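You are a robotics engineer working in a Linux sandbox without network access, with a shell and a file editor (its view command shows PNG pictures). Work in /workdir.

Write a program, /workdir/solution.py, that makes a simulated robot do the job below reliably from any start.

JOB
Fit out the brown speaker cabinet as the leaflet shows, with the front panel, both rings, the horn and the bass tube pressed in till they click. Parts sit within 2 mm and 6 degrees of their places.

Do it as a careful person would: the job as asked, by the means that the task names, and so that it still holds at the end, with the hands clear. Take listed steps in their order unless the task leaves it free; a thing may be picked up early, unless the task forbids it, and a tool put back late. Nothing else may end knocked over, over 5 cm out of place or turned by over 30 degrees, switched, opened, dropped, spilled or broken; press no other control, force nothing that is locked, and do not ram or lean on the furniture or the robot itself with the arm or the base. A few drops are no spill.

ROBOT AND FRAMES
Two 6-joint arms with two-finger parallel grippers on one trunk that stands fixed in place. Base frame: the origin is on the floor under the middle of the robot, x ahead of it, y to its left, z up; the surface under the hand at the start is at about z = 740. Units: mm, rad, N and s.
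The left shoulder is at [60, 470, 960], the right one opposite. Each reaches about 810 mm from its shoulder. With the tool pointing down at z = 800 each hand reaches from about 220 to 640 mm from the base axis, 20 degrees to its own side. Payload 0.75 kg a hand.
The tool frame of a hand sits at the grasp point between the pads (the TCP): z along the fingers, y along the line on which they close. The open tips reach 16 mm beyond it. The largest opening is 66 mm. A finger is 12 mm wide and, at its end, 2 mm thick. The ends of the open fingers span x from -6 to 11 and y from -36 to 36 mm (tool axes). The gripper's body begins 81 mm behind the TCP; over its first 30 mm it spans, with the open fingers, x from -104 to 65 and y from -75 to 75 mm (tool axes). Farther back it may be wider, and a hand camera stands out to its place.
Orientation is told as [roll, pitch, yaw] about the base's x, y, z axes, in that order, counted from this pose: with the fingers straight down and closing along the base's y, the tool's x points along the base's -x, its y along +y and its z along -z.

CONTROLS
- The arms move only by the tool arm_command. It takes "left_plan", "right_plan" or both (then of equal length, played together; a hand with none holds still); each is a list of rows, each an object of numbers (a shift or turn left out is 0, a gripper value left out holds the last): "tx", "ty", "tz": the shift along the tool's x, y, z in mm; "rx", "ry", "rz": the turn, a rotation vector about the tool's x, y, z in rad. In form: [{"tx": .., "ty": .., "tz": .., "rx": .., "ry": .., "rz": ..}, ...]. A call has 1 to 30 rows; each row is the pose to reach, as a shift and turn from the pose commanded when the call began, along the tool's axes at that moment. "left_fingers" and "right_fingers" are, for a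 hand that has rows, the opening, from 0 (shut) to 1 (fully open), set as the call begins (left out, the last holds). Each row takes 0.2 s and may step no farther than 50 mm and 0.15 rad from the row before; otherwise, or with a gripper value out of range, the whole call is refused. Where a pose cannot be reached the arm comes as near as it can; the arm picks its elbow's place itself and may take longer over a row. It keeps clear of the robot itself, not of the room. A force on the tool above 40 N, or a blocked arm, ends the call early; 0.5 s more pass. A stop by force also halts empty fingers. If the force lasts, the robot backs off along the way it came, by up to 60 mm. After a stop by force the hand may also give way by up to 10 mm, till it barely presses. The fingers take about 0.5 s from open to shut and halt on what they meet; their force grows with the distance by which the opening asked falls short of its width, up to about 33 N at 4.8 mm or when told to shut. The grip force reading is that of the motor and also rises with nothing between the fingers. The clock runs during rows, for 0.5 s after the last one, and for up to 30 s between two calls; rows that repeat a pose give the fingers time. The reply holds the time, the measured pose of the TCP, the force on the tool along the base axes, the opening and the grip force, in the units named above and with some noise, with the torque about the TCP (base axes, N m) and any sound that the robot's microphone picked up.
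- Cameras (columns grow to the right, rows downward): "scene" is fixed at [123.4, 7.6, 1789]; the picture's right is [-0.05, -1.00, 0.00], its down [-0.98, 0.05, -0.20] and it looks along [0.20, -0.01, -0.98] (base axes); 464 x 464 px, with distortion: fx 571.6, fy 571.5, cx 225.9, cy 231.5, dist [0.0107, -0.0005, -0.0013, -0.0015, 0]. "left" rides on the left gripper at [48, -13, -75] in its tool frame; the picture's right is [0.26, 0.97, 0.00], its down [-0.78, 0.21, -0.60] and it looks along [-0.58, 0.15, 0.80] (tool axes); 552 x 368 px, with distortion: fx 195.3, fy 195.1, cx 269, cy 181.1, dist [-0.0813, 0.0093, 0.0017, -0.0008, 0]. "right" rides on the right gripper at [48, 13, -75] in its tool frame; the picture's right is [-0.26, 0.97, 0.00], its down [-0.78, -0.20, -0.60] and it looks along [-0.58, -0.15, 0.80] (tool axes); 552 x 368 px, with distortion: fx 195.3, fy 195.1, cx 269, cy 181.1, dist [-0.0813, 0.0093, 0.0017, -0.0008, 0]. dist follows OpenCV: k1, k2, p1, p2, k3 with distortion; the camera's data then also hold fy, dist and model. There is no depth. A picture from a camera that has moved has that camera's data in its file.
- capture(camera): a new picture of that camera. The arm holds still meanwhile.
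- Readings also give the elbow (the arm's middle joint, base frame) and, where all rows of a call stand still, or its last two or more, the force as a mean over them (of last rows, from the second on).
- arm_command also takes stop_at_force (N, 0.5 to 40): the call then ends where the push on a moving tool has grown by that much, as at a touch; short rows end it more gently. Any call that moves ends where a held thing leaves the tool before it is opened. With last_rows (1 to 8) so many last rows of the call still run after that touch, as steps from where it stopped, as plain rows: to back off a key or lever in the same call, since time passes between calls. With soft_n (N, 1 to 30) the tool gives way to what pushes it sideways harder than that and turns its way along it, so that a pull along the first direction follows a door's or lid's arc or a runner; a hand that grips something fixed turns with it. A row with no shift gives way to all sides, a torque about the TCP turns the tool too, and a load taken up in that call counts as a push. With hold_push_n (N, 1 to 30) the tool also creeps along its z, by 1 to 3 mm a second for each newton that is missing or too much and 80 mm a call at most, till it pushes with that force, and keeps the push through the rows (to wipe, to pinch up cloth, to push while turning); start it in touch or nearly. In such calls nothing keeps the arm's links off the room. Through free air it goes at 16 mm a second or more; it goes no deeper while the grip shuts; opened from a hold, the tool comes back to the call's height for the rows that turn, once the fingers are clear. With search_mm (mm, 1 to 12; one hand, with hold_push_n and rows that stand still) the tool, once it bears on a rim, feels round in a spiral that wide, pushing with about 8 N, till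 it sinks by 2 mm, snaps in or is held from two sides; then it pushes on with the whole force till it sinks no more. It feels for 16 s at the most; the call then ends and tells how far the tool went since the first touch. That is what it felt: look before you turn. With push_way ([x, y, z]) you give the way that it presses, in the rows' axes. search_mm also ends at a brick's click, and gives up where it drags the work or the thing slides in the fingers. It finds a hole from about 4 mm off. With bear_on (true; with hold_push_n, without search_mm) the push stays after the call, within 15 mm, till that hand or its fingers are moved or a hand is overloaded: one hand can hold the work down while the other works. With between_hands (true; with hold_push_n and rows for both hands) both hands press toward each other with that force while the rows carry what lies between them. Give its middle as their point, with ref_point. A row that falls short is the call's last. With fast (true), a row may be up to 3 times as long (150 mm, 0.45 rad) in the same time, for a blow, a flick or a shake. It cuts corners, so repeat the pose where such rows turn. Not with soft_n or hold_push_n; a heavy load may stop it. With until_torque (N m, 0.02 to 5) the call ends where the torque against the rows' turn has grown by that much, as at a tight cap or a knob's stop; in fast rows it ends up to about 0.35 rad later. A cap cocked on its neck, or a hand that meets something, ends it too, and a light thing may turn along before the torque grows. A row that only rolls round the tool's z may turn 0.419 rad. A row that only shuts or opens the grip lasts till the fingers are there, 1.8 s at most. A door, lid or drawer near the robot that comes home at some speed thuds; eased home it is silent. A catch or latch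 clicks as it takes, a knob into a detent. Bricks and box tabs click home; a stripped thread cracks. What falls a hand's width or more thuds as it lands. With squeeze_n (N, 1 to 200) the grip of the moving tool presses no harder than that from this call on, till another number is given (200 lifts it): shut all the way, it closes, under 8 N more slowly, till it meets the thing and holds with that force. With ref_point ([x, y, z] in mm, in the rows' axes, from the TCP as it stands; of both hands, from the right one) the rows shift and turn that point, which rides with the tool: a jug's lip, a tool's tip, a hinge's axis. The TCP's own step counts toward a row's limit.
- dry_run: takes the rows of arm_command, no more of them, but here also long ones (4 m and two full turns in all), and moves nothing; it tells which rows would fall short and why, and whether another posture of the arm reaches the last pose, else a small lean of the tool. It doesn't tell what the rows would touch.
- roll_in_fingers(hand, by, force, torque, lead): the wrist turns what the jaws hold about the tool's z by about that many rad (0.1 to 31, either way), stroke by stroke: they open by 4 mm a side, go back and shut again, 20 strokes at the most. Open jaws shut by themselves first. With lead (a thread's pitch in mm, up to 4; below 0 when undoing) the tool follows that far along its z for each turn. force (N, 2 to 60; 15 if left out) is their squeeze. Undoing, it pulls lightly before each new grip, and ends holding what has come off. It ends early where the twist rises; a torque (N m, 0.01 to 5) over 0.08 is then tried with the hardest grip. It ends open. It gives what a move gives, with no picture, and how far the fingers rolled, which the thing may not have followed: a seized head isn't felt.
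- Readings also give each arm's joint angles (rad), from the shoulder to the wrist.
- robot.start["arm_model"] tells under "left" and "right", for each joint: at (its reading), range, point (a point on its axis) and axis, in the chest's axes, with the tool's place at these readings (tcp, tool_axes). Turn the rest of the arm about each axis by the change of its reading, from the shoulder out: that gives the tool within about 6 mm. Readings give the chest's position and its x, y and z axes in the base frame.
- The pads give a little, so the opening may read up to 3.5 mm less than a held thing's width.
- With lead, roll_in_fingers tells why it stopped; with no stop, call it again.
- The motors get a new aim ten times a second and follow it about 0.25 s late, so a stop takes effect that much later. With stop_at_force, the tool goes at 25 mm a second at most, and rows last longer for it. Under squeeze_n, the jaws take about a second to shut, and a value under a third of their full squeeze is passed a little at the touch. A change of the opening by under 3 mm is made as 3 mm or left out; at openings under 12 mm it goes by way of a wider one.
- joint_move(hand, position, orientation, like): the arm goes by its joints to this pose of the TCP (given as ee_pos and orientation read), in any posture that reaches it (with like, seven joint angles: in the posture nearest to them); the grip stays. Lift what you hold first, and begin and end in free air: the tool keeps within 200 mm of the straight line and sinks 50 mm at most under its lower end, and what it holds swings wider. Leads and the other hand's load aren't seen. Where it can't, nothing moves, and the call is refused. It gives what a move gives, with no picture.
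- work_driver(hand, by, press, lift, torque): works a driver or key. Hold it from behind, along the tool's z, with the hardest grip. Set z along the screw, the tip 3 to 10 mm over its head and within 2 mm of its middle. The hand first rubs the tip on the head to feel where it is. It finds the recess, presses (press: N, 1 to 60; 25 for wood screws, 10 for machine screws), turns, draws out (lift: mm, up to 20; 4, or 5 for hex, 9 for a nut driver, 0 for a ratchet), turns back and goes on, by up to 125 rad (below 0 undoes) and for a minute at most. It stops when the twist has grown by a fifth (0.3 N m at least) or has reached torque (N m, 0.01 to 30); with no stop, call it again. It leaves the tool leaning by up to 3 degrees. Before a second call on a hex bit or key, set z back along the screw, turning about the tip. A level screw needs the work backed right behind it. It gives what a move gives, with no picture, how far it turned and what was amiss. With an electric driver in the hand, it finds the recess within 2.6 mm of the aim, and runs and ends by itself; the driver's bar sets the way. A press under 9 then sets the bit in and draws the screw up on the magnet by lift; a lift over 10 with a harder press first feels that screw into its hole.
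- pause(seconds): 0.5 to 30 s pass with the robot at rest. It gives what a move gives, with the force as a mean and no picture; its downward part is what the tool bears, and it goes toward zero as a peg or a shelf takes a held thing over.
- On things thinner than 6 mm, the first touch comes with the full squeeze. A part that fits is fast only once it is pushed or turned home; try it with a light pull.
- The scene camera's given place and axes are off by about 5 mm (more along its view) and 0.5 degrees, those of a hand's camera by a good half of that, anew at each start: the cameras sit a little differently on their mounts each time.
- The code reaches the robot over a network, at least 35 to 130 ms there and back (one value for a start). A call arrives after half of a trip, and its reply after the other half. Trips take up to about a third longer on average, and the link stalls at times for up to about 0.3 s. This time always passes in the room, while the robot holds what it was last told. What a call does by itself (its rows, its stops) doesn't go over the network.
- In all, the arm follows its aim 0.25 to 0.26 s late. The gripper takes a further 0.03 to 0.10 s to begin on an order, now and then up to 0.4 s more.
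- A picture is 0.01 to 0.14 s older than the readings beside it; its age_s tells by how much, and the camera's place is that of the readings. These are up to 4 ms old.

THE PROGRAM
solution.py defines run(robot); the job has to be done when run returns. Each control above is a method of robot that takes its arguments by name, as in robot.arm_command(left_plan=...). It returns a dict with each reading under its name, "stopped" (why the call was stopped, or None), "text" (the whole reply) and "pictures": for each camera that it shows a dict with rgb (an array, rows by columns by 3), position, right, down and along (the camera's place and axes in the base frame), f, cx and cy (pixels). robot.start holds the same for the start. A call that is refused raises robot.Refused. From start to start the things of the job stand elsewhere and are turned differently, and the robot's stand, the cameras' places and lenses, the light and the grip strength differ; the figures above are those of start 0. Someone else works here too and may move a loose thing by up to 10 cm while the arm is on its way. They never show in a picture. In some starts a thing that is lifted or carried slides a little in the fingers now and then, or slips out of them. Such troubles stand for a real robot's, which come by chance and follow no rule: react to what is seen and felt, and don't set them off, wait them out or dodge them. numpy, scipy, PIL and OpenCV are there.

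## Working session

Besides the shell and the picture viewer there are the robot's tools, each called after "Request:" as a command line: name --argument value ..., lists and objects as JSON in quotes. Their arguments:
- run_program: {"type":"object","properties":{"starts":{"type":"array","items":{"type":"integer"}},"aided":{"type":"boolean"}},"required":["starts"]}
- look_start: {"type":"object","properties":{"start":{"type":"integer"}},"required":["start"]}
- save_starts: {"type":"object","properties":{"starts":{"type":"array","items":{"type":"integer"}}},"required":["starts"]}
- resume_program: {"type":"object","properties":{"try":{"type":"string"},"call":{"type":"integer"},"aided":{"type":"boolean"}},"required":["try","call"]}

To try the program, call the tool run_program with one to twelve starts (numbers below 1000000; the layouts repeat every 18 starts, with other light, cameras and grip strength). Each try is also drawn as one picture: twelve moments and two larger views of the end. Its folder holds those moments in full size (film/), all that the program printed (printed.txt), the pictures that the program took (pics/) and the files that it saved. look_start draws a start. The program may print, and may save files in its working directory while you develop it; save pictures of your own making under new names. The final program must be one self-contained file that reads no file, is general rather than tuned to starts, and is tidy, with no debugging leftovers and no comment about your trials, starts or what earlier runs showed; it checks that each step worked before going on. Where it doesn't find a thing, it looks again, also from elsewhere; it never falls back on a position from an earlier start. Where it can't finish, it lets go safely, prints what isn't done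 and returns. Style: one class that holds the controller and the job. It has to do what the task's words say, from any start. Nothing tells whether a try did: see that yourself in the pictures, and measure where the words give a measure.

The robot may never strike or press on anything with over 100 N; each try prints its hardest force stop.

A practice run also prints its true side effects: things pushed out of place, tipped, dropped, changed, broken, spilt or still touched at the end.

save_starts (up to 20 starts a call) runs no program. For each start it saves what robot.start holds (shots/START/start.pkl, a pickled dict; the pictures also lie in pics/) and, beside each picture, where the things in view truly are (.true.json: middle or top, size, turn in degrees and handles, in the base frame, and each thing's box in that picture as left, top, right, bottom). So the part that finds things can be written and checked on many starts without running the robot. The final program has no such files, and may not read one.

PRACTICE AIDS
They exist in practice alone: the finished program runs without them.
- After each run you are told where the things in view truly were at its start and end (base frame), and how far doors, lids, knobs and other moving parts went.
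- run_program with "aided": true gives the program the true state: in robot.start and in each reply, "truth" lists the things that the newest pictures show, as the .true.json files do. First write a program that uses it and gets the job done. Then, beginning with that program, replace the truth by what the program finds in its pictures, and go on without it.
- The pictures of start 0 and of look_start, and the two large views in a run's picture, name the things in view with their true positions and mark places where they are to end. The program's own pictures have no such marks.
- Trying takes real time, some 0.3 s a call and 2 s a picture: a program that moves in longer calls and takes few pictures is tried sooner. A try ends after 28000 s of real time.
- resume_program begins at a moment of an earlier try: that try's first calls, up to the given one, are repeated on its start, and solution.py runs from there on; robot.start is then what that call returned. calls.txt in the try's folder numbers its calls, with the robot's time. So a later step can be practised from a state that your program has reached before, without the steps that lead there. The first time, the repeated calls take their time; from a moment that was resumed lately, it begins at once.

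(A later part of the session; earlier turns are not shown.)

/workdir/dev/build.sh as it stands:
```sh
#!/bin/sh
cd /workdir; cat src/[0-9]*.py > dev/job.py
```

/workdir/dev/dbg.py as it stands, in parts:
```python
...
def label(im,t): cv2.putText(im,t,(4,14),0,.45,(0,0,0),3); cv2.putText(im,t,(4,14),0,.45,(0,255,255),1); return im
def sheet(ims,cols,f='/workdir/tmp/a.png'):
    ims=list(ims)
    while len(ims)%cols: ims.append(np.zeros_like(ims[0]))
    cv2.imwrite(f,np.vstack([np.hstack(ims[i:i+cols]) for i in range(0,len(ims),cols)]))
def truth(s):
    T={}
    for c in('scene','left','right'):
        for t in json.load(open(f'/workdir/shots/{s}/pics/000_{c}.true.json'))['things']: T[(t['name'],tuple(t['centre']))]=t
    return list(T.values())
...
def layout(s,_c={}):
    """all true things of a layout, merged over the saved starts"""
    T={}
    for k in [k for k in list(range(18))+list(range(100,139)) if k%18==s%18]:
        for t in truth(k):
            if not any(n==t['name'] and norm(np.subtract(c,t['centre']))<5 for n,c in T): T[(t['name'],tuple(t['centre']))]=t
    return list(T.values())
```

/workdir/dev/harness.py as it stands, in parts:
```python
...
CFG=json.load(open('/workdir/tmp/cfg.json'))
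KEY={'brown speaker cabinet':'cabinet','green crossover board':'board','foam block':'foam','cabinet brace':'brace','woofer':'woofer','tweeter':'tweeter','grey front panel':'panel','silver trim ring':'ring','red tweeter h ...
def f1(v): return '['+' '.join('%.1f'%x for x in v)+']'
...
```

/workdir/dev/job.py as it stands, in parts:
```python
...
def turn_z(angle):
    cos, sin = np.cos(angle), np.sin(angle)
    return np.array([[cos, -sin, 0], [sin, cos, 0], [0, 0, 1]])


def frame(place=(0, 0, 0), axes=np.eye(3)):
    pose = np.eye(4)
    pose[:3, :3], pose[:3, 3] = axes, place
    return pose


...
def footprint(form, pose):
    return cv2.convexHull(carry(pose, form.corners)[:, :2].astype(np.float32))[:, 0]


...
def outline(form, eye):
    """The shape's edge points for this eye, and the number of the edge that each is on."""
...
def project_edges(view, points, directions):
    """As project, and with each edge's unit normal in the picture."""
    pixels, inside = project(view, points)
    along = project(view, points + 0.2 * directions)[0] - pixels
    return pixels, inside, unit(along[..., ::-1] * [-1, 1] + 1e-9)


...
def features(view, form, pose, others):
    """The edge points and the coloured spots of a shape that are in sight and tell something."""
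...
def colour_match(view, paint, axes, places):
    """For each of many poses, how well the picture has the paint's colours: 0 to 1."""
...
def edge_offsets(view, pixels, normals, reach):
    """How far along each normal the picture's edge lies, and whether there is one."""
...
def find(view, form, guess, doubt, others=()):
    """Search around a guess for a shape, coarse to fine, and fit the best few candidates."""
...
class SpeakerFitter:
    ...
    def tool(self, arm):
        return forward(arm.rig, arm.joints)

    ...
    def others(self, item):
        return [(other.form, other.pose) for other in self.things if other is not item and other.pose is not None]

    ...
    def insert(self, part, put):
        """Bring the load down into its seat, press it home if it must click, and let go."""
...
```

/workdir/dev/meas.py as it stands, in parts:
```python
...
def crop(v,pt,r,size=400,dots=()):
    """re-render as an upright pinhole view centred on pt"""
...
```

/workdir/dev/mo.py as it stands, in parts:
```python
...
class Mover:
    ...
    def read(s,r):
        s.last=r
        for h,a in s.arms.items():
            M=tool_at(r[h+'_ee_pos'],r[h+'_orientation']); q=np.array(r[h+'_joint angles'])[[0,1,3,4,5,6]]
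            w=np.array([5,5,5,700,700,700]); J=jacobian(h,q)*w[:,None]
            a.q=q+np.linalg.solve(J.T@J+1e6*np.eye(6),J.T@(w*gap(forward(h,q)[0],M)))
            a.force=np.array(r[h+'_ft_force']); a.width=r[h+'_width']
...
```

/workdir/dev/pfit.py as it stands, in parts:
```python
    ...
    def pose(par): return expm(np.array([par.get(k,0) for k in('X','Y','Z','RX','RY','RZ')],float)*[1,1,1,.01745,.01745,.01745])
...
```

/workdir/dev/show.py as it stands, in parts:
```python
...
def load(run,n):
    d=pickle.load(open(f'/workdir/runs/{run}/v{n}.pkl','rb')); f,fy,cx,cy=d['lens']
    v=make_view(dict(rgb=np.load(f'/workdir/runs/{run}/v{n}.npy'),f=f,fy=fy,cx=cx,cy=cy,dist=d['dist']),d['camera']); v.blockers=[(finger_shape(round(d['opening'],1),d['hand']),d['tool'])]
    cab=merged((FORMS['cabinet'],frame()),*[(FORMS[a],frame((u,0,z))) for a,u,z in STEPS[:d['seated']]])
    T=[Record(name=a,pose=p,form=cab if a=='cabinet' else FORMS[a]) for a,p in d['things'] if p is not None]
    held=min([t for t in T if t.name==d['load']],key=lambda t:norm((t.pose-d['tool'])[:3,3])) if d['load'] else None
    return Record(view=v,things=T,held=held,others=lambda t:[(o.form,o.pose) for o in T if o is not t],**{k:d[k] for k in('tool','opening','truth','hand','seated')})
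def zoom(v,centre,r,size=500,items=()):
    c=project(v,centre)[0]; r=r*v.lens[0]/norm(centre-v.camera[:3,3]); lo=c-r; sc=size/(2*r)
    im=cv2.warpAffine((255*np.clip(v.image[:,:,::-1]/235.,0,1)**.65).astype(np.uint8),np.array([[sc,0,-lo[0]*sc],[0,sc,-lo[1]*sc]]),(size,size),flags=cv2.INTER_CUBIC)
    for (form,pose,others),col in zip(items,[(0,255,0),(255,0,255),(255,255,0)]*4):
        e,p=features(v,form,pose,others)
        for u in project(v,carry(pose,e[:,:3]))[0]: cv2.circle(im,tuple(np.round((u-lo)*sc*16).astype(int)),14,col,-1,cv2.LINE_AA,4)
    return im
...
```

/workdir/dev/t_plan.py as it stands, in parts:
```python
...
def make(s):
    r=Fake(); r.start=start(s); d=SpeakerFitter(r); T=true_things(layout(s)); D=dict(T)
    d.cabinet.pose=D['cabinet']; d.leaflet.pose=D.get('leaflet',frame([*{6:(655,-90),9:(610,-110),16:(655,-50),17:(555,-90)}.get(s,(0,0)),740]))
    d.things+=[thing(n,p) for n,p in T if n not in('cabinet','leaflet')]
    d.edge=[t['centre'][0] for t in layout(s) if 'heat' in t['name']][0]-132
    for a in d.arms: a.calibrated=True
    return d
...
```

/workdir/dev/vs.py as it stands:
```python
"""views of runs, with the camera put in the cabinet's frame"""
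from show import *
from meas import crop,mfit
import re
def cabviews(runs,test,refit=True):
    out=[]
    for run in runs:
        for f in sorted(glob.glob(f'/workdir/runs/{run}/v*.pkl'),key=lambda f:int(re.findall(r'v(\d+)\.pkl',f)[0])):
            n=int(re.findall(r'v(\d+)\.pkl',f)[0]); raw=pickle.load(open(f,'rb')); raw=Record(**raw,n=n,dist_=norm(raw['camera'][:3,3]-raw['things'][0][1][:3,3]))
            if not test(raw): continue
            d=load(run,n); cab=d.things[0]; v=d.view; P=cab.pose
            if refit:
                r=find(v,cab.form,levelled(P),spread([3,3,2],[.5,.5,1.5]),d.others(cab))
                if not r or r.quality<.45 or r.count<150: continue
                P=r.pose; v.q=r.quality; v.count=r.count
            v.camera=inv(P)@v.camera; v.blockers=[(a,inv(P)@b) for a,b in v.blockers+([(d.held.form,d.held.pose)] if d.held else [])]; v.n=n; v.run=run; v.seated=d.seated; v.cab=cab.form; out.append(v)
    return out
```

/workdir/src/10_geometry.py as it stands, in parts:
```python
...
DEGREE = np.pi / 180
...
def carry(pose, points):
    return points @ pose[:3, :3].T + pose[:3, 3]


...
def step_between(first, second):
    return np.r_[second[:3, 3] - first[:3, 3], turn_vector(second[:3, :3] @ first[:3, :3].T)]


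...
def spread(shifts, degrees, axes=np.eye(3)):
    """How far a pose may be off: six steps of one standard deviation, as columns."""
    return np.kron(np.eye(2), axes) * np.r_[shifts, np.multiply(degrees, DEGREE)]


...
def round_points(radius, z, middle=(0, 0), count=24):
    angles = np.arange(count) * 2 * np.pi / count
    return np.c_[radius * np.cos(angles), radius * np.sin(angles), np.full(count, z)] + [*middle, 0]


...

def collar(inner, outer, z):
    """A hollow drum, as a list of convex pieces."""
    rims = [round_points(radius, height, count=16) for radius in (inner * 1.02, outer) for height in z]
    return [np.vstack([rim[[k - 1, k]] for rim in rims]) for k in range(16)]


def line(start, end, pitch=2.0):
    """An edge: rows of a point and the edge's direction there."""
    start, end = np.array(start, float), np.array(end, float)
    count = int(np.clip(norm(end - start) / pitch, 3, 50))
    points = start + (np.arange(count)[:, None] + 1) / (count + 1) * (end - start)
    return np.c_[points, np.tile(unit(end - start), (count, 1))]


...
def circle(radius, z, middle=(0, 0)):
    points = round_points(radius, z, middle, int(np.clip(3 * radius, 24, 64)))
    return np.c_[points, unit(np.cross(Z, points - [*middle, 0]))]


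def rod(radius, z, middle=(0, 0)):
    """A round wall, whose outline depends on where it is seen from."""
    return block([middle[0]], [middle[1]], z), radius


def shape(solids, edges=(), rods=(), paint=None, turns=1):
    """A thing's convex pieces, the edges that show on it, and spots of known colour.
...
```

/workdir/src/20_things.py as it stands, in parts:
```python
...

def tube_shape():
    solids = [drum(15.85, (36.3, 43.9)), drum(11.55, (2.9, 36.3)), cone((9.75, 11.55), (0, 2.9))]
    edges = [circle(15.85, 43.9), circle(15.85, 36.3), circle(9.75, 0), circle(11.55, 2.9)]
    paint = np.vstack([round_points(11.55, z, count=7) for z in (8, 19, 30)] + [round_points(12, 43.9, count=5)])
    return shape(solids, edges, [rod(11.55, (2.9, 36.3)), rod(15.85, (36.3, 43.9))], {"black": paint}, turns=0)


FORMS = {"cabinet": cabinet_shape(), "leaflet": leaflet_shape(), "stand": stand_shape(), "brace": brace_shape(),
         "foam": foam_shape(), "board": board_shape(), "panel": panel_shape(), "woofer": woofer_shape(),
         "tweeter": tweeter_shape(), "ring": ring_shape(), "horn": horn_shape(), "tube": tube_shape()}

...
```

View /workdir/tmp/a.png

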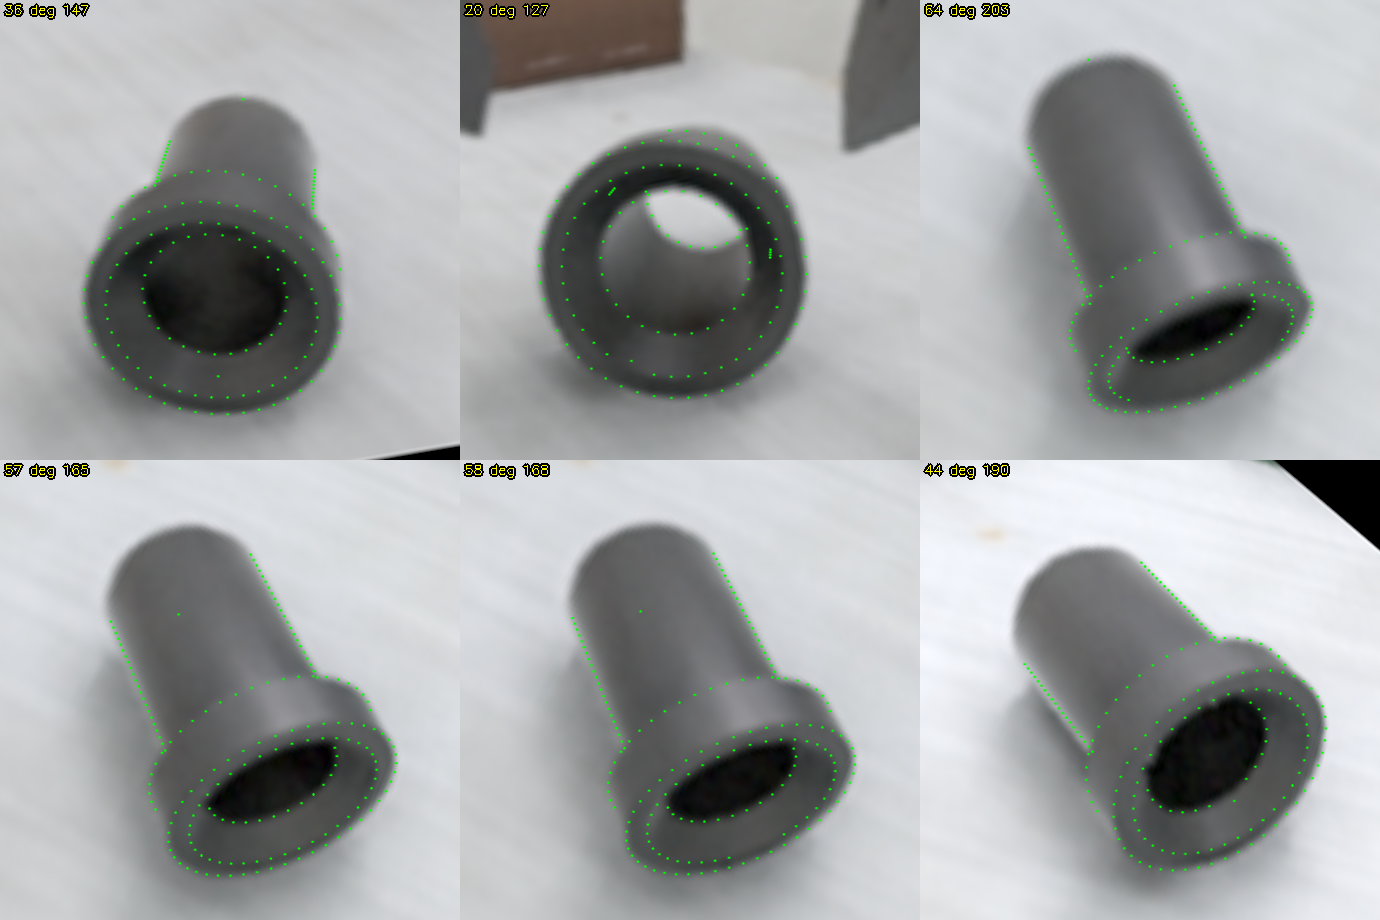

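```bash
cd /workdir; python3 - <<'E'
import re
p='src/10_geometry.py'; s=open(p).read()
a=s.index('def collar('); b=s.index('def line(')
s=s[:a]+'''def revolved(section):
    """A hollow round body with this cross-section of radii and heights, as a list of convex pieces."""
    rims = [round_points(radius, z, count=16) for radius, z in section]
    return [np.vstack([rim[[k - 1, k]] for rim in rims]) for k in range(16)]


def collar(inner, outer, z):
    return revolved(product((inner * 1.02, outer), z))


'''+s[b:]
open(p,'w').write(s)
p='src/20_things.py'; s=open(p).read()
a=s.index('def tube_shape'); b=s.index('FORMS = {')
s=s[:a]+'''def tube_shape():
    solids = revolved(((9.4, 0), (9.9, 0), (11.55, 2.9), (11.55, 36.3), (9.4, 36.3)))
    solids += revolved(((9.4, 36.3), (15.85, 36.3), (15.85, 44), (13.3, 44), (9.4, 40)))
    rims = ((15.85, 44), (15.85, 36.3), (9.2, 40.1), (13.1, 44), (9.4, 0), (11.55, 2.9))
    paint = np.vstack([round_points(11.6, z, count=7) for z in (8, 19, 30)] + [round_points(12, 43, count=5)])
    return shape(solids, [circle(*rim) for rim in rims], [rod(11.55, (2.9, 36.3)), rod(15.85, (36.3, 44))],
                 {"black": paint}, turns=0)


'''+s[b:]
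open(p,'w').write(s)
E
sh dev/build.sh; cd dev; cat > ../tmp/tb2.py <<'E'
import sys; sys.path.insert(0,'/workdir/dev')
from vs import *
ims=[]
for n in (672,683,687,693,703,713,718,739):
    d=load('032_start36',n); t=[t for t in d.things if t.name=='tube'][0]
    if d.held: doubt=spread([3,.5,3],[2,8,2],d.tool[:3,:3])
    else: doubt=spread([2,2,2],[3,3,3])
    doubt[3:]-=np.outer(t.pose[:3,2],t.pose[:3,2]@doubt[3:])
    f=find(d.view,t.form,t.pose,doubt,d.others(t))
    T=d.truth['things'] if isinstance(d.truth,dict) else d.truth; T=[x for x in T if 'tube' in x['name']][0]
    print(n,'q%.2f e%.2f c%.2f n%d'%(f.quality,f.on_edge,f.colour,f.count),step_between(t.pose,f.pose)*[1,1,1,57,57,57],'tilt %.1f'%(np.arccos(f.pose[2,2])/DEGREE),T['tilt'],(inv(d.tool)@f.pose@[0,0,40,1])[:3],np.arccos(-(inv(d.tool)@f.pose)[2,2])/DEGREE)
    ims.append(zoom(d.view,carry(f.pose,np.array([0,0,30.])),30,345,[(t.form,f.pose,d.others(t))]))
sheet(ims,4); print('drawn')
E
python3 ../tmp/tb2.py
```

```text
672 q0.65 e0.86 c0.65 n132 [-0.08  0.19  0.24 -0.23  0.21 -0.13] tilt 84.4 84 [18.98 -1.33 27.59] 34.78389599189186
683 q0.45 e0.75 c0.42 n116 [-0.72 -1.26 -0.01  0.71 -0.59 -0.06] tilt 82.8 83 [ 0.25  0.3  10.63] 33.021472751454525
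687 q0.72 e0.80 c0.86 n120 [-2.2  -0.51  0.48 -0.56  3.32  0.02] tilt 3.5 4 [ 0.3   0.31 10.67] 33.23043439277327
693 q0.74 e0.84 c0.84 n114 [-1.09 -0.8   0.58 -1.07  1.83 -0.01] tilt 2.2 4 [ 0.4   0.29 10.51] 34.48954694302858
703 q0.74 e0.84 c0.83 n114 [-0.68 -0.62 -0.59 -1.07  1.   -0.01] tilt 1.7 5 [ 0.42  0.3  10.41] 36.195805076814075
713 q0.73 e0.85 c0.80 n115 [-6.19 -1.99  0.23 -3.01  8.94 -0.06] tilt 9.4 9 [ 0.54  0.25 10.21] 28.120451006551207
718 q0.67 e0.78 c0.80 n114 [-1.82 -0.67 -1.12 -1.35  2.01 -0.  ] tilt 2.5 8 [ 0.56  0.27 10.04] 33.48402988836625
739 q0.76 e0.81 c0.91 n119 [-1.24  0.79  1.19  0.51  0.14 -0.  ] tilt 0.4 0 [-19.2   -1.01  38.67] 33.73752998991589
drawn
```

View /workdir/tmp/a.png

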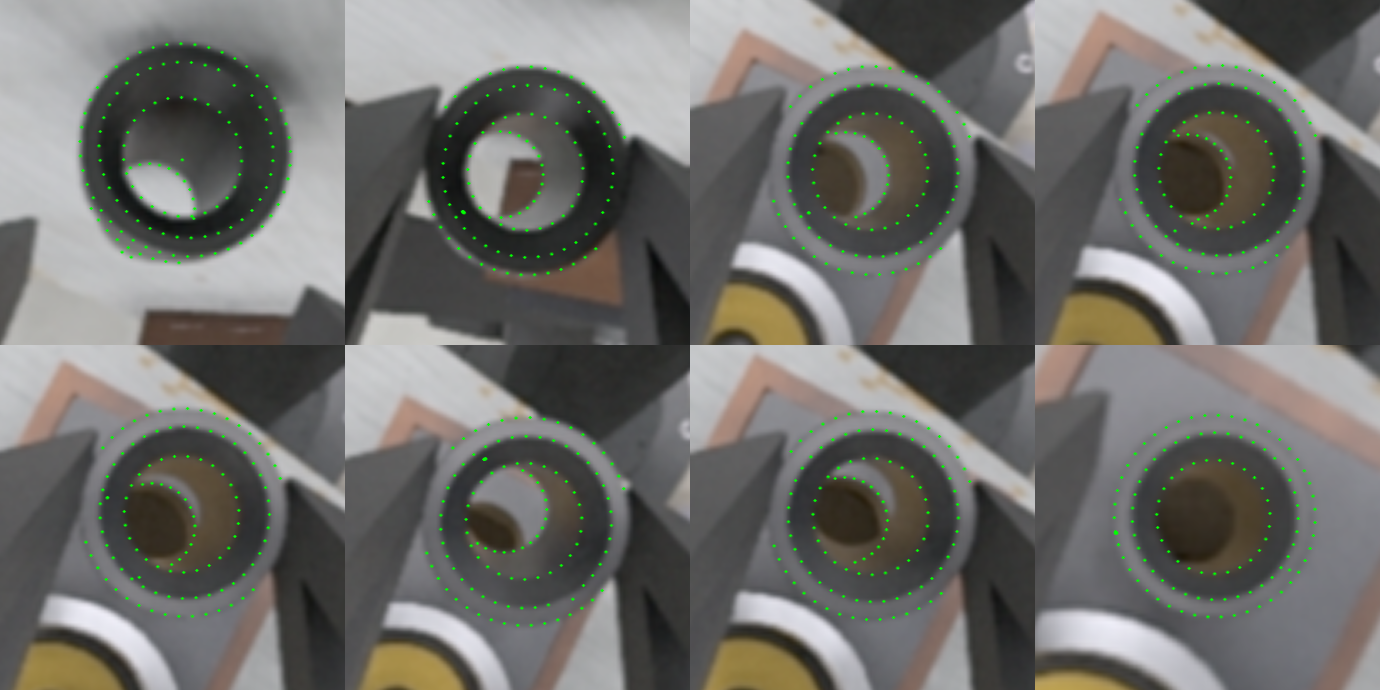

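```bash
cd /workdir/dev; cat > ../tmp/eh.py <<'E'
import sys; sys.path.insert(0,'/workdir/dev')
from vs import *
from collections import defaultdict
lo,hi=int(sys.argv[1]),int(sys.argv[2])
runs=sys.argv[3:]
V=cabviews(runs,lambda r: lo<=r.seated<=hi and r.dist_<260)
S=defaultdict(list); ims=[]
for v in V:
    form=v.cab; E,num=outline(form,v.camera[:3,3]); e,paint=features(v,form,frame(),[])
    idx=[np.argmin(np.abs(E-x).sum(1)) for x in e]
    px,_,n=project_edges(v,e[:,:3],e[:,3:]); d,f=edge_offsets(v,px,n,1.5); hit=f/(1+(d/.7)**4)
    for k in np.unique(num[idx]):
        m=num[idx]==k; P=E[num==k,:3]; S[(tuple(P.min(0).round(0).tolist()),tuple(P.max(0).round(0).tolist()))].append((m.sum(),hit[m].sum(),f[m].sum()))
    print(v.n,v.seated,'q%.2f'%v.q,v.count,'edge %.2f'%hit.mean(),{c:'%.2f/%d'%(colour_match(v,{c:p},np.eye(3)[None],np.zeros((1,3)))[0],len(p)) for c,p in paint.items()})
    ims.append((v.q,crop(v,carry(v.camera,np.array([0,15,100.]))*[1,0,0]+[0,0,65],90,460,[e[hit>.5,:3],e[hit<=.5,:3]])))
for k,x in sorted(S.items(),key=lambda kv:-sum(a[0]-a[1] for a in kv[1]))[:22]:
    x=np.sum(x,0); print(k,int(x[0]),'hit %.2f found %.2f'%(x[1]/x[0],x[2]/x[0]))
ims.sort(key=lambda a:a[0]); sheet([a[1] for a in ims[:12:2]],3); print('drawn')
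E
python3 ../tmp/eh.py 5 12 031_start36 032_start36
```

```text
399 5 q0.82 207 edge 0.92 {'brown': '0.79/11', 'grey': '0.94/5'}
404 5 q0.73 200 edge 0.86 {'brown': '0.71/11', 'grey': '0.88/4'}
407 5 q0.67 194 edge 0.85 {'brown': '0.60/10', 'grey': '0.85/5'}
419 5 q0.85 236 edge 0.79 {'brown': '0.82/14', 'grey': '0.98/8'}
437 6 q0.84 252 edge 0.87 {'brown': '0.92/13', 'grey': '0.99/5'}
445 6 q0.73 251 edge 0.79 {'brown': '0.72/12', 'black': '1.00/4', 'grey': '0.93/6', 'gold': '0.97/3'}
451 6 q0.63 264 edge 0.72 {'brown': '0.57/11', 'black': '0.97/7', 'grey': '0.94/6', 'gold': '0.97/3'}
463 6 q0.85 348 edge 0.80 {'brown': '0.90/15', 'black': '1.00/10', 'grey': '0.91/8', 'gold': '0.98/3'}
483 7 q0.61 212 edge 0.68 {'brown': '0.65/7', 'black': '0.98/9', 'grey': '0.99/4', 'gold': '0.80/3'}
491 7 q0.56 193 edge 0.61 {'brown': '0.83/4', 'black': '1.00/10', 'grey': '0.83/5', 'gold': '0.91/3'}
495 7 q0.51 175 edge 0.56 {'brown': '0.78/4', 'black': '1.00/10', 'grey': '0.94/5', 'gold': '0.82/3'}
484 7 q0.62 210 edge 0.68 {'brown': '0.70/7', 'black': '0.98/7', 'grey': '1.00/4', 'gold': '0.81/3'}
493 7 q0.59 190 edge 0.61 {'brown': '0.80/4', 'black': '1.00/10', 'grey': '0.95/5', 'gold': '0.91/3'}
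502 7 q0.54 191 edge 0.59 {'brown': '0.83/4', 'black': '1.00/9', 'grey': '0.82/5', 'gold': '0.91/3'}
512 7 q0.59 210 edge 0.58 {'brown': '0.53/10', 'black': '0.99/7', 'grey': '0.89/5', 'gold': '0.90/3'}
518 8 q0.90 183 edge 0.95 {'brown': '0.82/2', 'black': '0.99/1', 'grey': '0.99/2'}
534 8 q0.81 327 edge 0.83 {'brown': '0.91/11', 'yellow': '0.99/12', 'black': '0.97/15', 'grey': '0.91/5'}
542 8 q0.69 323 edge 0.79 {'brown': '0.90/10', 'yellow': '0.99/13', 'black': '0.91/14', 'grey': '0.60/4', 'gold': '0.04/1'}
550 8 q0.70 327 edge 0.80 {'brown': '0.92/10', 'yellow': '0.99/13', 'black': '0.91/14', 'grey': '0.67/4', 'gold': '0.08/1'}
559 8 q0.70 326 edge 0.79 {'brown': '0.90/10', 'yellow': '0.99/13', 'black': '0.89/14', 'grey': '0.70/4', 'gold': '0.05/1'}
567 8 q0.70 324 edge 0.79 {'brown': '0.92/9', 'yellow': '0.99/13', 'black': '0.89/14', 'grey': '0.70/4', 'gold': '0.04/1'}
587 8 q0.75 400 edge 0.68 {'brown': '0.89/11', 'yellow': '0.99/19', 'black': '0.56/24', 'grey': '0.66/7', 'gold': '0.76/3'}
590 9 q0.65 659 edge 0.79 {'brown': '0.62/8', 'yellow': '0.85/20', 'black': '0.75/23', 'grey': '0.70/6', 'gold': '0.45/3', 'red': '0.97/12'}
592 9 q0.56 579 edge 0.73 {'brown': '0.60/8', 'yellow': '0.68/17', 'black': '0.90/18', 'grey': '0.46/4', 'gold': '0.00/2', 'red': '0.88/12'}
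602 9 q0.56 527 edge 0.70 {'brown': '0.59/6', 'yellow': '0.72/18', 'black': '0.94/16', 'grey': '0.54/4', 'gold': '0.01/2', 'red': '0.91/12'}
604 9 q0.75 510 edge 0.82 {'brown': '0.89/12', 'yellow': '0.95/17', 'black': '0.80/13', 'grey': '0.77/8', 'red': '0.96/8'}
609 9 q0.68 487 edge 0.79 {'brown': '0.90/12', 'yellow': '0.85/20', 'black': '0.54/17', 'grey': '0.75/5', 'gold': '0.89/3', 'red': '0.97/9'}
626 9 q0.75 611 edge 0.77 {'brown': '0.86/16', 'yellow': '0.99/20', 'black': '0.59/27', 'grey': '0.76/12', 'gold': '0.74/3', 'red': '0.99/12'}
629 10 q0.70 528 edge 0.80 {'brown': '0.69/5', 'yellow': '0.90/10', 'black': '0.72/14', 'grey': '0.69/5', 'gold': '0.52/3', 'red': '0.98/12', 'silver': '0.95/2'}
631 10 q0.65 415 edge 0.76 {'brown': '0.67/5', 'yellow': '0.65/8', 'black': '0.94/11', 'grey': '0.64/5', 'red': '0.87/12', 'silver': '0.96/3'}
642 10 q0.67 351 edge 0.78 {'brown': '0.75/4', 'yellow': '0.65/8', 'black': '0.92/10', 'grey': '0.54/4', 'red': '0.80/12', 'silver': '0.97/2'}
645 10 q0.66 364 edge 0.79 {'brown': '0.91/8', 'yellow': '0.98/4', 'black': '0.32/16', 'grey': '0.88/5', 'gold': '0.84/3', 'red': '0.96/12'}
649 10 q0.64 308 edge 0.84 {'brown': '0.87/8', 'yellow': '0.79/6', 'black': '0.14/14', 'grey': '0.71/4', 'gold': '0.76/3', 'red': '0.91/10'}
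665 10 q0.67 339 edge 0.69 {'brown': '0.77/11', 'yellow': '0.99/10', 'black': '0.32/20', 'grey': '0.78/5', 'gold': '0.84/3', 'red': '0.96/10'}
687 11 q0.68 275 edge 0.78 {'brown': '0.87/10', 'yellow': '0.97/5', 'black': '0.65/8', 'grey': '0.50/4', 'red': '0.94/4', 'silver': '0.94/8'}
693 11 q0.68 275 edge 0.81 {'brown': '0.81/9', 'yellow': '0.93/5', 'black': '0.60/10', 'grey': '0.42/4', 'red': '0.82/4', 'silver': '0.91/8'}
703 11 q0.67 268 edge 0.83 {'brown': '0.77/8', 'yellow': '0.93/5', 'black': '0.55/9', 'grey': '0.38/4', 'red': '0.84/4', 'silver': '0.86/8'}
713 11 q0.67 303 edge 0.79 {'brown': '0.83/9', 'yellow': '0.97/6', 'black': '0.54/10', 'grey': '0.51/4', 'red': '0.91/4', 'silver': '0.91/10'}
718 11 q0.65 294 edge 0.79 {'brown': '0.77/9', 'yellow': '0.94/6', 'black': '0.57/10', 'grey': '0.41/4', 'red': '0.82/4', 'silver': '0.89/8'}
739 11 q0.67 408 edge 0.72 {'brown': '0.73/10', 'yellow': '0.98/9', 'black': '0.57/12', 'grey': '0.58/6', 'gold': '0.73/1', 'red': '0.90/6', 'silver': '0.90/10'}
((6.0, -8.0, 78.0), (22.0, 8.0, 78.0)) 409 hit 0.36 found 0.70
((39.0, -26.0, 78.0), (91.0, 26.0, 78.0)) 620 hit 0.58 found 0.88
((-2.0, -16.0, 78.0), (30.0, 16.0, 78.0)) 464 hit 0.44 found 0.71
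((43.0, -22.0, 72.0), (87.0, 22.0, 72.0)) 526 hit 0.56 found 0.81
((-63.0, -26.0, 78.0), (-11.0, 26.0, 78.0)) 550 hit 0.69 found 0.89
((-59.0, -22.0, 72.0), (-15.0, 22.0, 72.0)) 396 hit 0.60 found 0.81
((-104.0, -30.0, 60.0), (104.0, -30.0, 60.0)) 282 hit 0.48 found 0.73
((-56.0, -19.0, 77.0), (-18.0, 19.0, 77.0)) 687 hit 0.82 found 1.00
((-103.0, 30.0, 72.0), (103.0, 30.0, 72.0)) 704 hit 0.82 found 0.92
((-60.0, -23.0, 82.0), (-14.0, 23.0, 82.0)) 196 hit 0.42 found 0.79
((-103.0, -30.0, 72.0), (103.0, -30.0, 72.0)) 562 hit 0.80 found 0.96
((46.0, -19.0, 77.0), (84.0, 19.0, 77.0)) 615 hit 0.83 found 1.00
((-1.0, -15.0, 86.0), (29.0, 15.0, 86.0)) 445 hit 0.80 found 0.89
((-44.0, -7.0, 73.0), (-30.0, 7.0, 73.0)) 363 hit 0.76 found 0.99
((-111.0, 38.0, 62.0), (111.0, 38.0, 62.0)) 1059 hit 0.92 found 0.95
((-106.0, 32.0, 62.0), (106.0, 32.0, 62.0)) 632 hit 0.89 found 0.99
((-5.0, -19.0, 72.0), (33.0, 19.0, 72.0)) 287 hit 0.78 found 0.94
((-98.0, -12.0, 72.0), (-74.0, 12.0, 72.0)) 307 hit 0.80 found 0.92
((-2.0, -16.0, 72.0), (30.0, 16.0, 72.0)) 102 hit 0.43 found 0.91
((-5.0, -19.0, 86.0), (33.0, 19.0, 86.0)) 689 hit 0.92 found 1.00
((116.0, -36.0, 62.0), (116.0, 36.0, 62.0)) 209 hit 0.73 found 0.93
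((1.0, -13.0, 72.0), (27.0, 13.0, 72.0)) 78 hit 0.33 found 0.56
drawn
```

View /workdir/tmp/a.png

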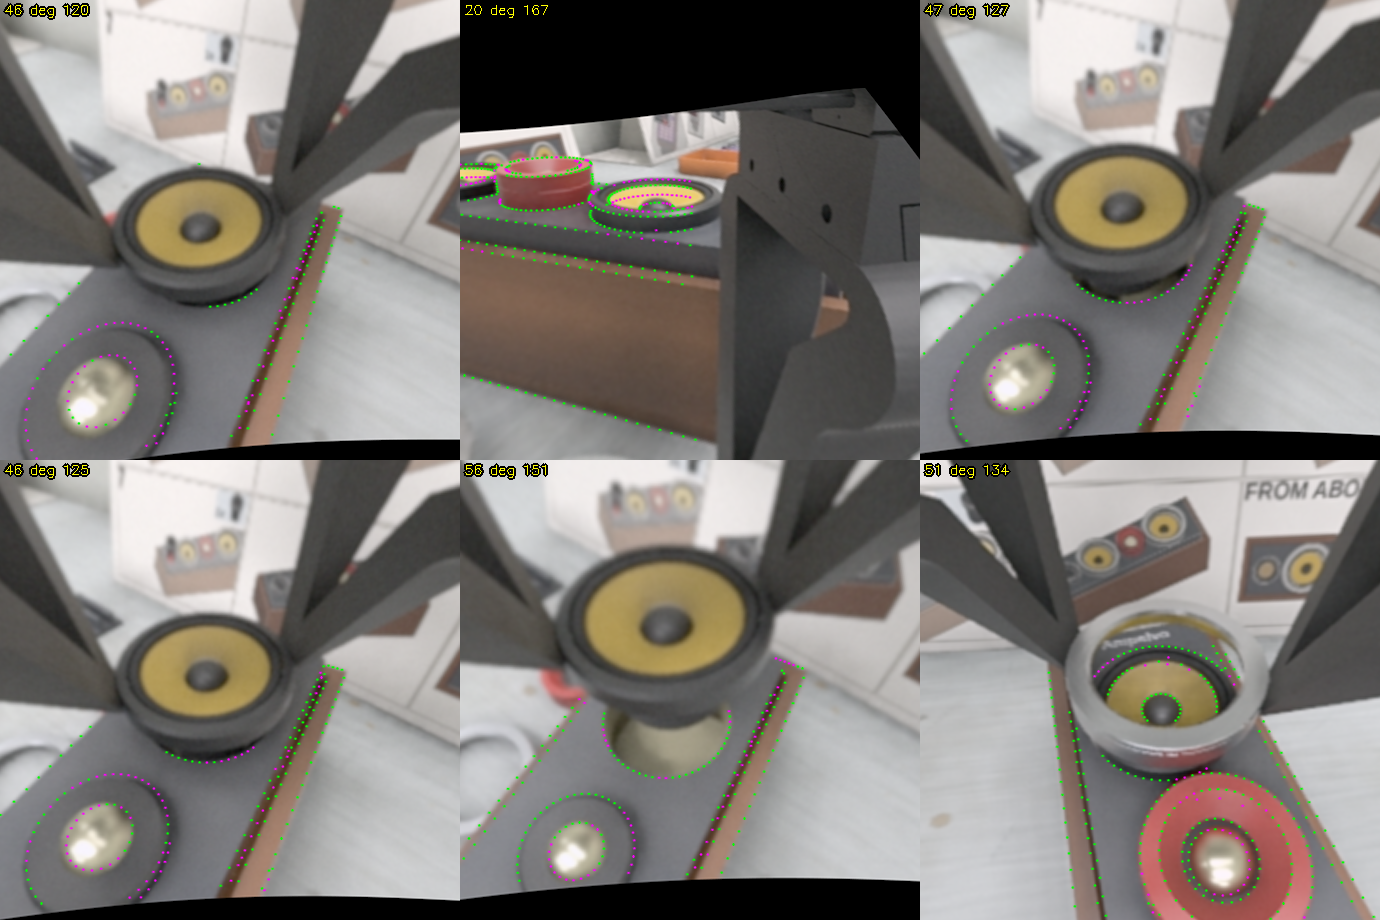

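```bash
cd /workdir; export OMP_NUM_THREADS=1; cd dev; time python3 t_plan.py; cat t_why.py
```

```text
 0 br l0:2|br l6:3|fo l12:9d7|bo l0:2|pa r6:2|tw r6:4|wo r0:3|wo r18:6d4|ho l6:2|ri l0:2|ri l12:3|tu l50/34:12d5 (6s)
 1 br r24:5|br l18:13 r0:2|fo r24:14d11|bo l0:8 r0:2|pa r0:2|tw FAIL|wo r0:3|wo r0:3|ho r12:3|ri r0:2|ri r0:2|tu l37/50:16 r0/0:4
 2 br l6:2|br l24:6|fo l0:16 r12:9d7|bo l12:4|pa r6:2|tw r0:3|wo r0:3|wo r6:4|ho l18:4|ri l12:3|ri r12:3|tu l42/42:15 r0/0:4
 3 br l6:2|br l6:14 r18:3|fo l29:16d15|bo l12:3|pa r6:3|tw r6:5|wo r6:4|wo r18:6d4|ho l12:3|ri l6:2|ri l24:5|tu l42/42:12d5 (6s)
 4 br r29:7|br l18:13 r6:2|fo l0:15 r0:8d4|bo r0:2|pa r0:2|tw r0:3|wo r0:3|wo r0:3|ho r18:4|ri r0:2|ri r0:3|tu l42/42:14d5
 5 br l29:7|br l18:14 r29:6|fo l6:30 r38:22d15|bo l6:11 r12:4|pa r18:4|tw r18:6d4|wo r6:4|wo r24:7d4|ho l38:10|ri r18:4|ri l6:12 r24:6|tu l44/42:12d5
 6 br l12:10 r6:2|br l18:14 r6:2|fo l0:16 r12:10d7|bo r18:5|pa r0:10|tw r0:3|wo r0:3|wo r6:4|ho FAIL|ri r0:2|ri r18:5|tu l23/66:19d7
 7 br l18:3|br l12:15 r18:3|fo l6:23 r29:16d11|bo l18:8|pa r0:5|tw r24:8d4|wo r0:3|wo r18:6d4|ho l24:5|ri l18:4|ri r18:5|tu l50/34:11d5
 8 br l18:10 r0:2|br l29:15 r6:2|fo l0:15 r0:8d4|bo l0:9 r6:2|pa r0:9|tw r0:3|wo r0:3|wo r18:6d4|ho r12:7|ri r0:2|ri r6:3|tu l44/42:14d5
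 9 br l24:10 r0:2|br l29:15 r6:2|fo l0:16 r0:9d4|bo r0:3|pa r0:2|tw r0:3|wo r0:3|wo r6:4|ho r24:6|ri r0:2|ri r6:3|tu l37/50:14d5
10 br l24:4|br l6:8 r0:2|fo l0:15 r0:8d4|bo l6:9 r0:2|pa r0:2|tw r0:3|wo r0:3|wo r45:18 r6:4|ho r24:7|ri r6:2|ri r12:3|tu l37/50:15 r0/0:4
11 br r24:5|br l12:9 r0:2|fo l6:14 r0:7d4|bo r0:3|pa r0:2|tw r18:6d4|wo r0:3|wo r0:3|ho r12:4|ri r0:2|ri r0:2|tu l34/50:15 r0/0:4
12 br l34:8|br l34:15 r12:3|fo l6:22 r24:15d11|bo l6:18 r24:11|pa r0:3|tw r18:6d4|wo r0:3|wo r12:5d4|ho l45:13|ri r0:3|ri r29:11|tu r34/50:13d5
13 br l18:3|br l12:10 r12:3|fo l0:21 r24:14d11|bo l24:10|pa r6:3|tw r6:4|wo r0:3|wo r18:6d4|ho l29:6|ri l18:4|ri r12:6|tu l44/42:14d5 (5s)
14 br l18:3|br r29:7|fo l0:16 r12:9d7|bo r18:6|pa r6:5|tw r6:4|wo r0:3|wo r0:4|ho l29:6|ri r6:2|ri r0:3|tu l23/66:17 r0/0:4
15 br l18:4|br r29:8|fo l0:14 r0:8d4|bo l29:12 r6:2|pa r0:2|tw r18:6d4|wo r0:3|wo r0:3|ho r24:5|ri r0:2|ri r0:3|tu FAIL (7s)
16 br l18:4|br l6:12 r24:4|fo l6:28 r34:21d15|bo l0:10 r6:3|pa r12:3|tw r12:5d4|wo r0:4|wo r24:7d4|ho l29:6|ri r12:3|ri l6:11 r18:5|tu l34/50:13d5
17 br l18:3|br l29:6|fo l0:15 r12:9d7|bo r18:4|pa r0:2|tw r0:3|wo r0:3|wo r6:4|ho l24:5|ri r0:2|ri r6:3|tu l42/42:14 r0/0:4
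from t_plan import *
def why(d,part,pose,seated):
    rows=[]
    for arm,g in product(d.arms,GRASPS[part.name]):
        for P in alike(part.form,pose):
            tool=P@g.tool; st=strain(arm.rig,tool,HALTS[part.name][0]+15 if seated else 25)
            if st==np.inf: continue
            f,b=hand_points(round(g.leaving if seated else g.taking)); dr=DROPS.get(part.name,(0,))[-1]*seated*Z
            pts=[carry(tool,b),carry(tool,f[f[:,2]>12])+dr,carry(tool,f[f[:,2]<=12])+dr]; r=[d.room_for(p,[part]) for p in pts]
            k=np.argmin(np.subtract(r,[4,.5,1])); who=min([(gap(t.form,t.pose,pts[k]),t.name) for t in d.things if t is not part]+[(d.room_at_back(pts[k]),'back'),(pts[k][:,2].min()-740,'table')])[1]
            rows.append((min(np.subtract(r,[4,.5,1])),arm.hand,round(np.arccos(-tool[2,2].clip(-1,1))/DEGREE),np.round(r,1),who))
    rows.sort(key=lambda r:-r[0]); return len(rows),[r[1:] for r in rows[:2]]
for s,k in ((1,1),(3,1),(6,1),(7,1),(8,1),(9,1),(1,5),(10,7),(6,8),(15,11),(17,11)):
    d=make(s)
    for name,u,z in STEPS[:k]:
        part=min([t for t in d.things if t.name==name],key=lambda t:t.pose[0,3]); d.things=[t for t in d.things if t is not part]; d.cabinet.form=merged((d.cabinet.form,frame()),(part.form,frame((u,0,z))))
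    name,u,z=STEPS[k]; part=[t for t in d.things if t.name==name][0]
    print(s,name,part.pose[:2,3],round(heading(part.pose)/DEGREE),'leaflet',d.leaflet.pose[:2,3],'\n  take',why(d,part,part.pose,False))
real	2m9.049s
user	4m5.587s
sys	0m0.382s
```

```bash
cd /workdir/dev; sed -i 's/HALTS/HEIGHTS/; s/for s,k in (.*):/for s,k in ((1,5),(6,8),(15,11)):/' t_why.py; python3 t_why.py; cat > ../tmp/map.py <<'E'
import sys; sys.path.insert(0,'/workdir/dev')
from t_plan import *
ims=[]
for s in map(int,sys.argv[1:]):
    d=make(s); im=np.full((480,640,3),255,np.uint8); px=lambda p: np.round(np.c_[(400-p[:,1])*.7,(830-p[:,0])*.7]).astype(np.int32)
    for t in d.things+[d.leaflet]:
        cv2.polylines(im,[px(footprint(t.form,t.pose))],True,(0,0,0),1); cv2.putText(im,t.name[:3],tuple(px(t.pose[None,:2,3])[0].tolist()),0,.4,(200,0,0))
    for t in layout(s):
        if t['name'] not in ('brown speaker cabinet',) and not any(norm(np.subtract(t['centre'][:2],o.pose[:2,3]))<12 for o in d.things):
            R=turn_z(t['yaw']*DEGREE)[:2,:2]; c=np.array([[1,1],[1,-1],[-1,-1],[-1,1]])*np.array(t['size'][:2])/2@R.T+t['centre'][:2]
            cv2.polylines(im,[px(c)],True,(0,0,255),1); cv2.putText(im,t['name'][:14],tuple(px(np.array([t['centre'][:2]]))[0].tolist()),0,.35,(0,0,200))
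    for y in (470,-470):
        cv2.circle(im,tuple(px(np.array([[60,y]]))[0].tolist()),int(594*.7),(0,160,0),1)
    cv2.line(im,*map(tuple,px(np.array([[d.edge,400],[d.edge,-520]])).tolist()),(150,150,150)); ims.append(label(im,str(s)))
sheet(ims,2); print('drawn')
E
python3 ../tmp/map.py 1 6 15 5
```

```text
1 tweeter [ 582. -308.] -7 leaflet [539.4 -49. ] 
  take (287, [('right', 45, array([14.4,  7.9, -0.9]), 'back'), ('right', 42, array([14.2,  7.7, -1.3]), 'back')])
6 horn [606. -17.] -2 leaflet [655. -90.] 
  take (7, [('right', 42, array([-2.3,  1.3,  4. ]), 'cabinet'), ('right', 42, array([-3.2,  1.3,  4. ]), 'cabinet')])
15 tube [436.44 192.48] -20 leaflet [ 551.56 -103.51] 
  take (24, [('left', 0, array([16.3, 10.5, 15.5]), 'table'), ('left', 15, array([25. ,  4.7,  9. ]), 'table')])
drawn
```

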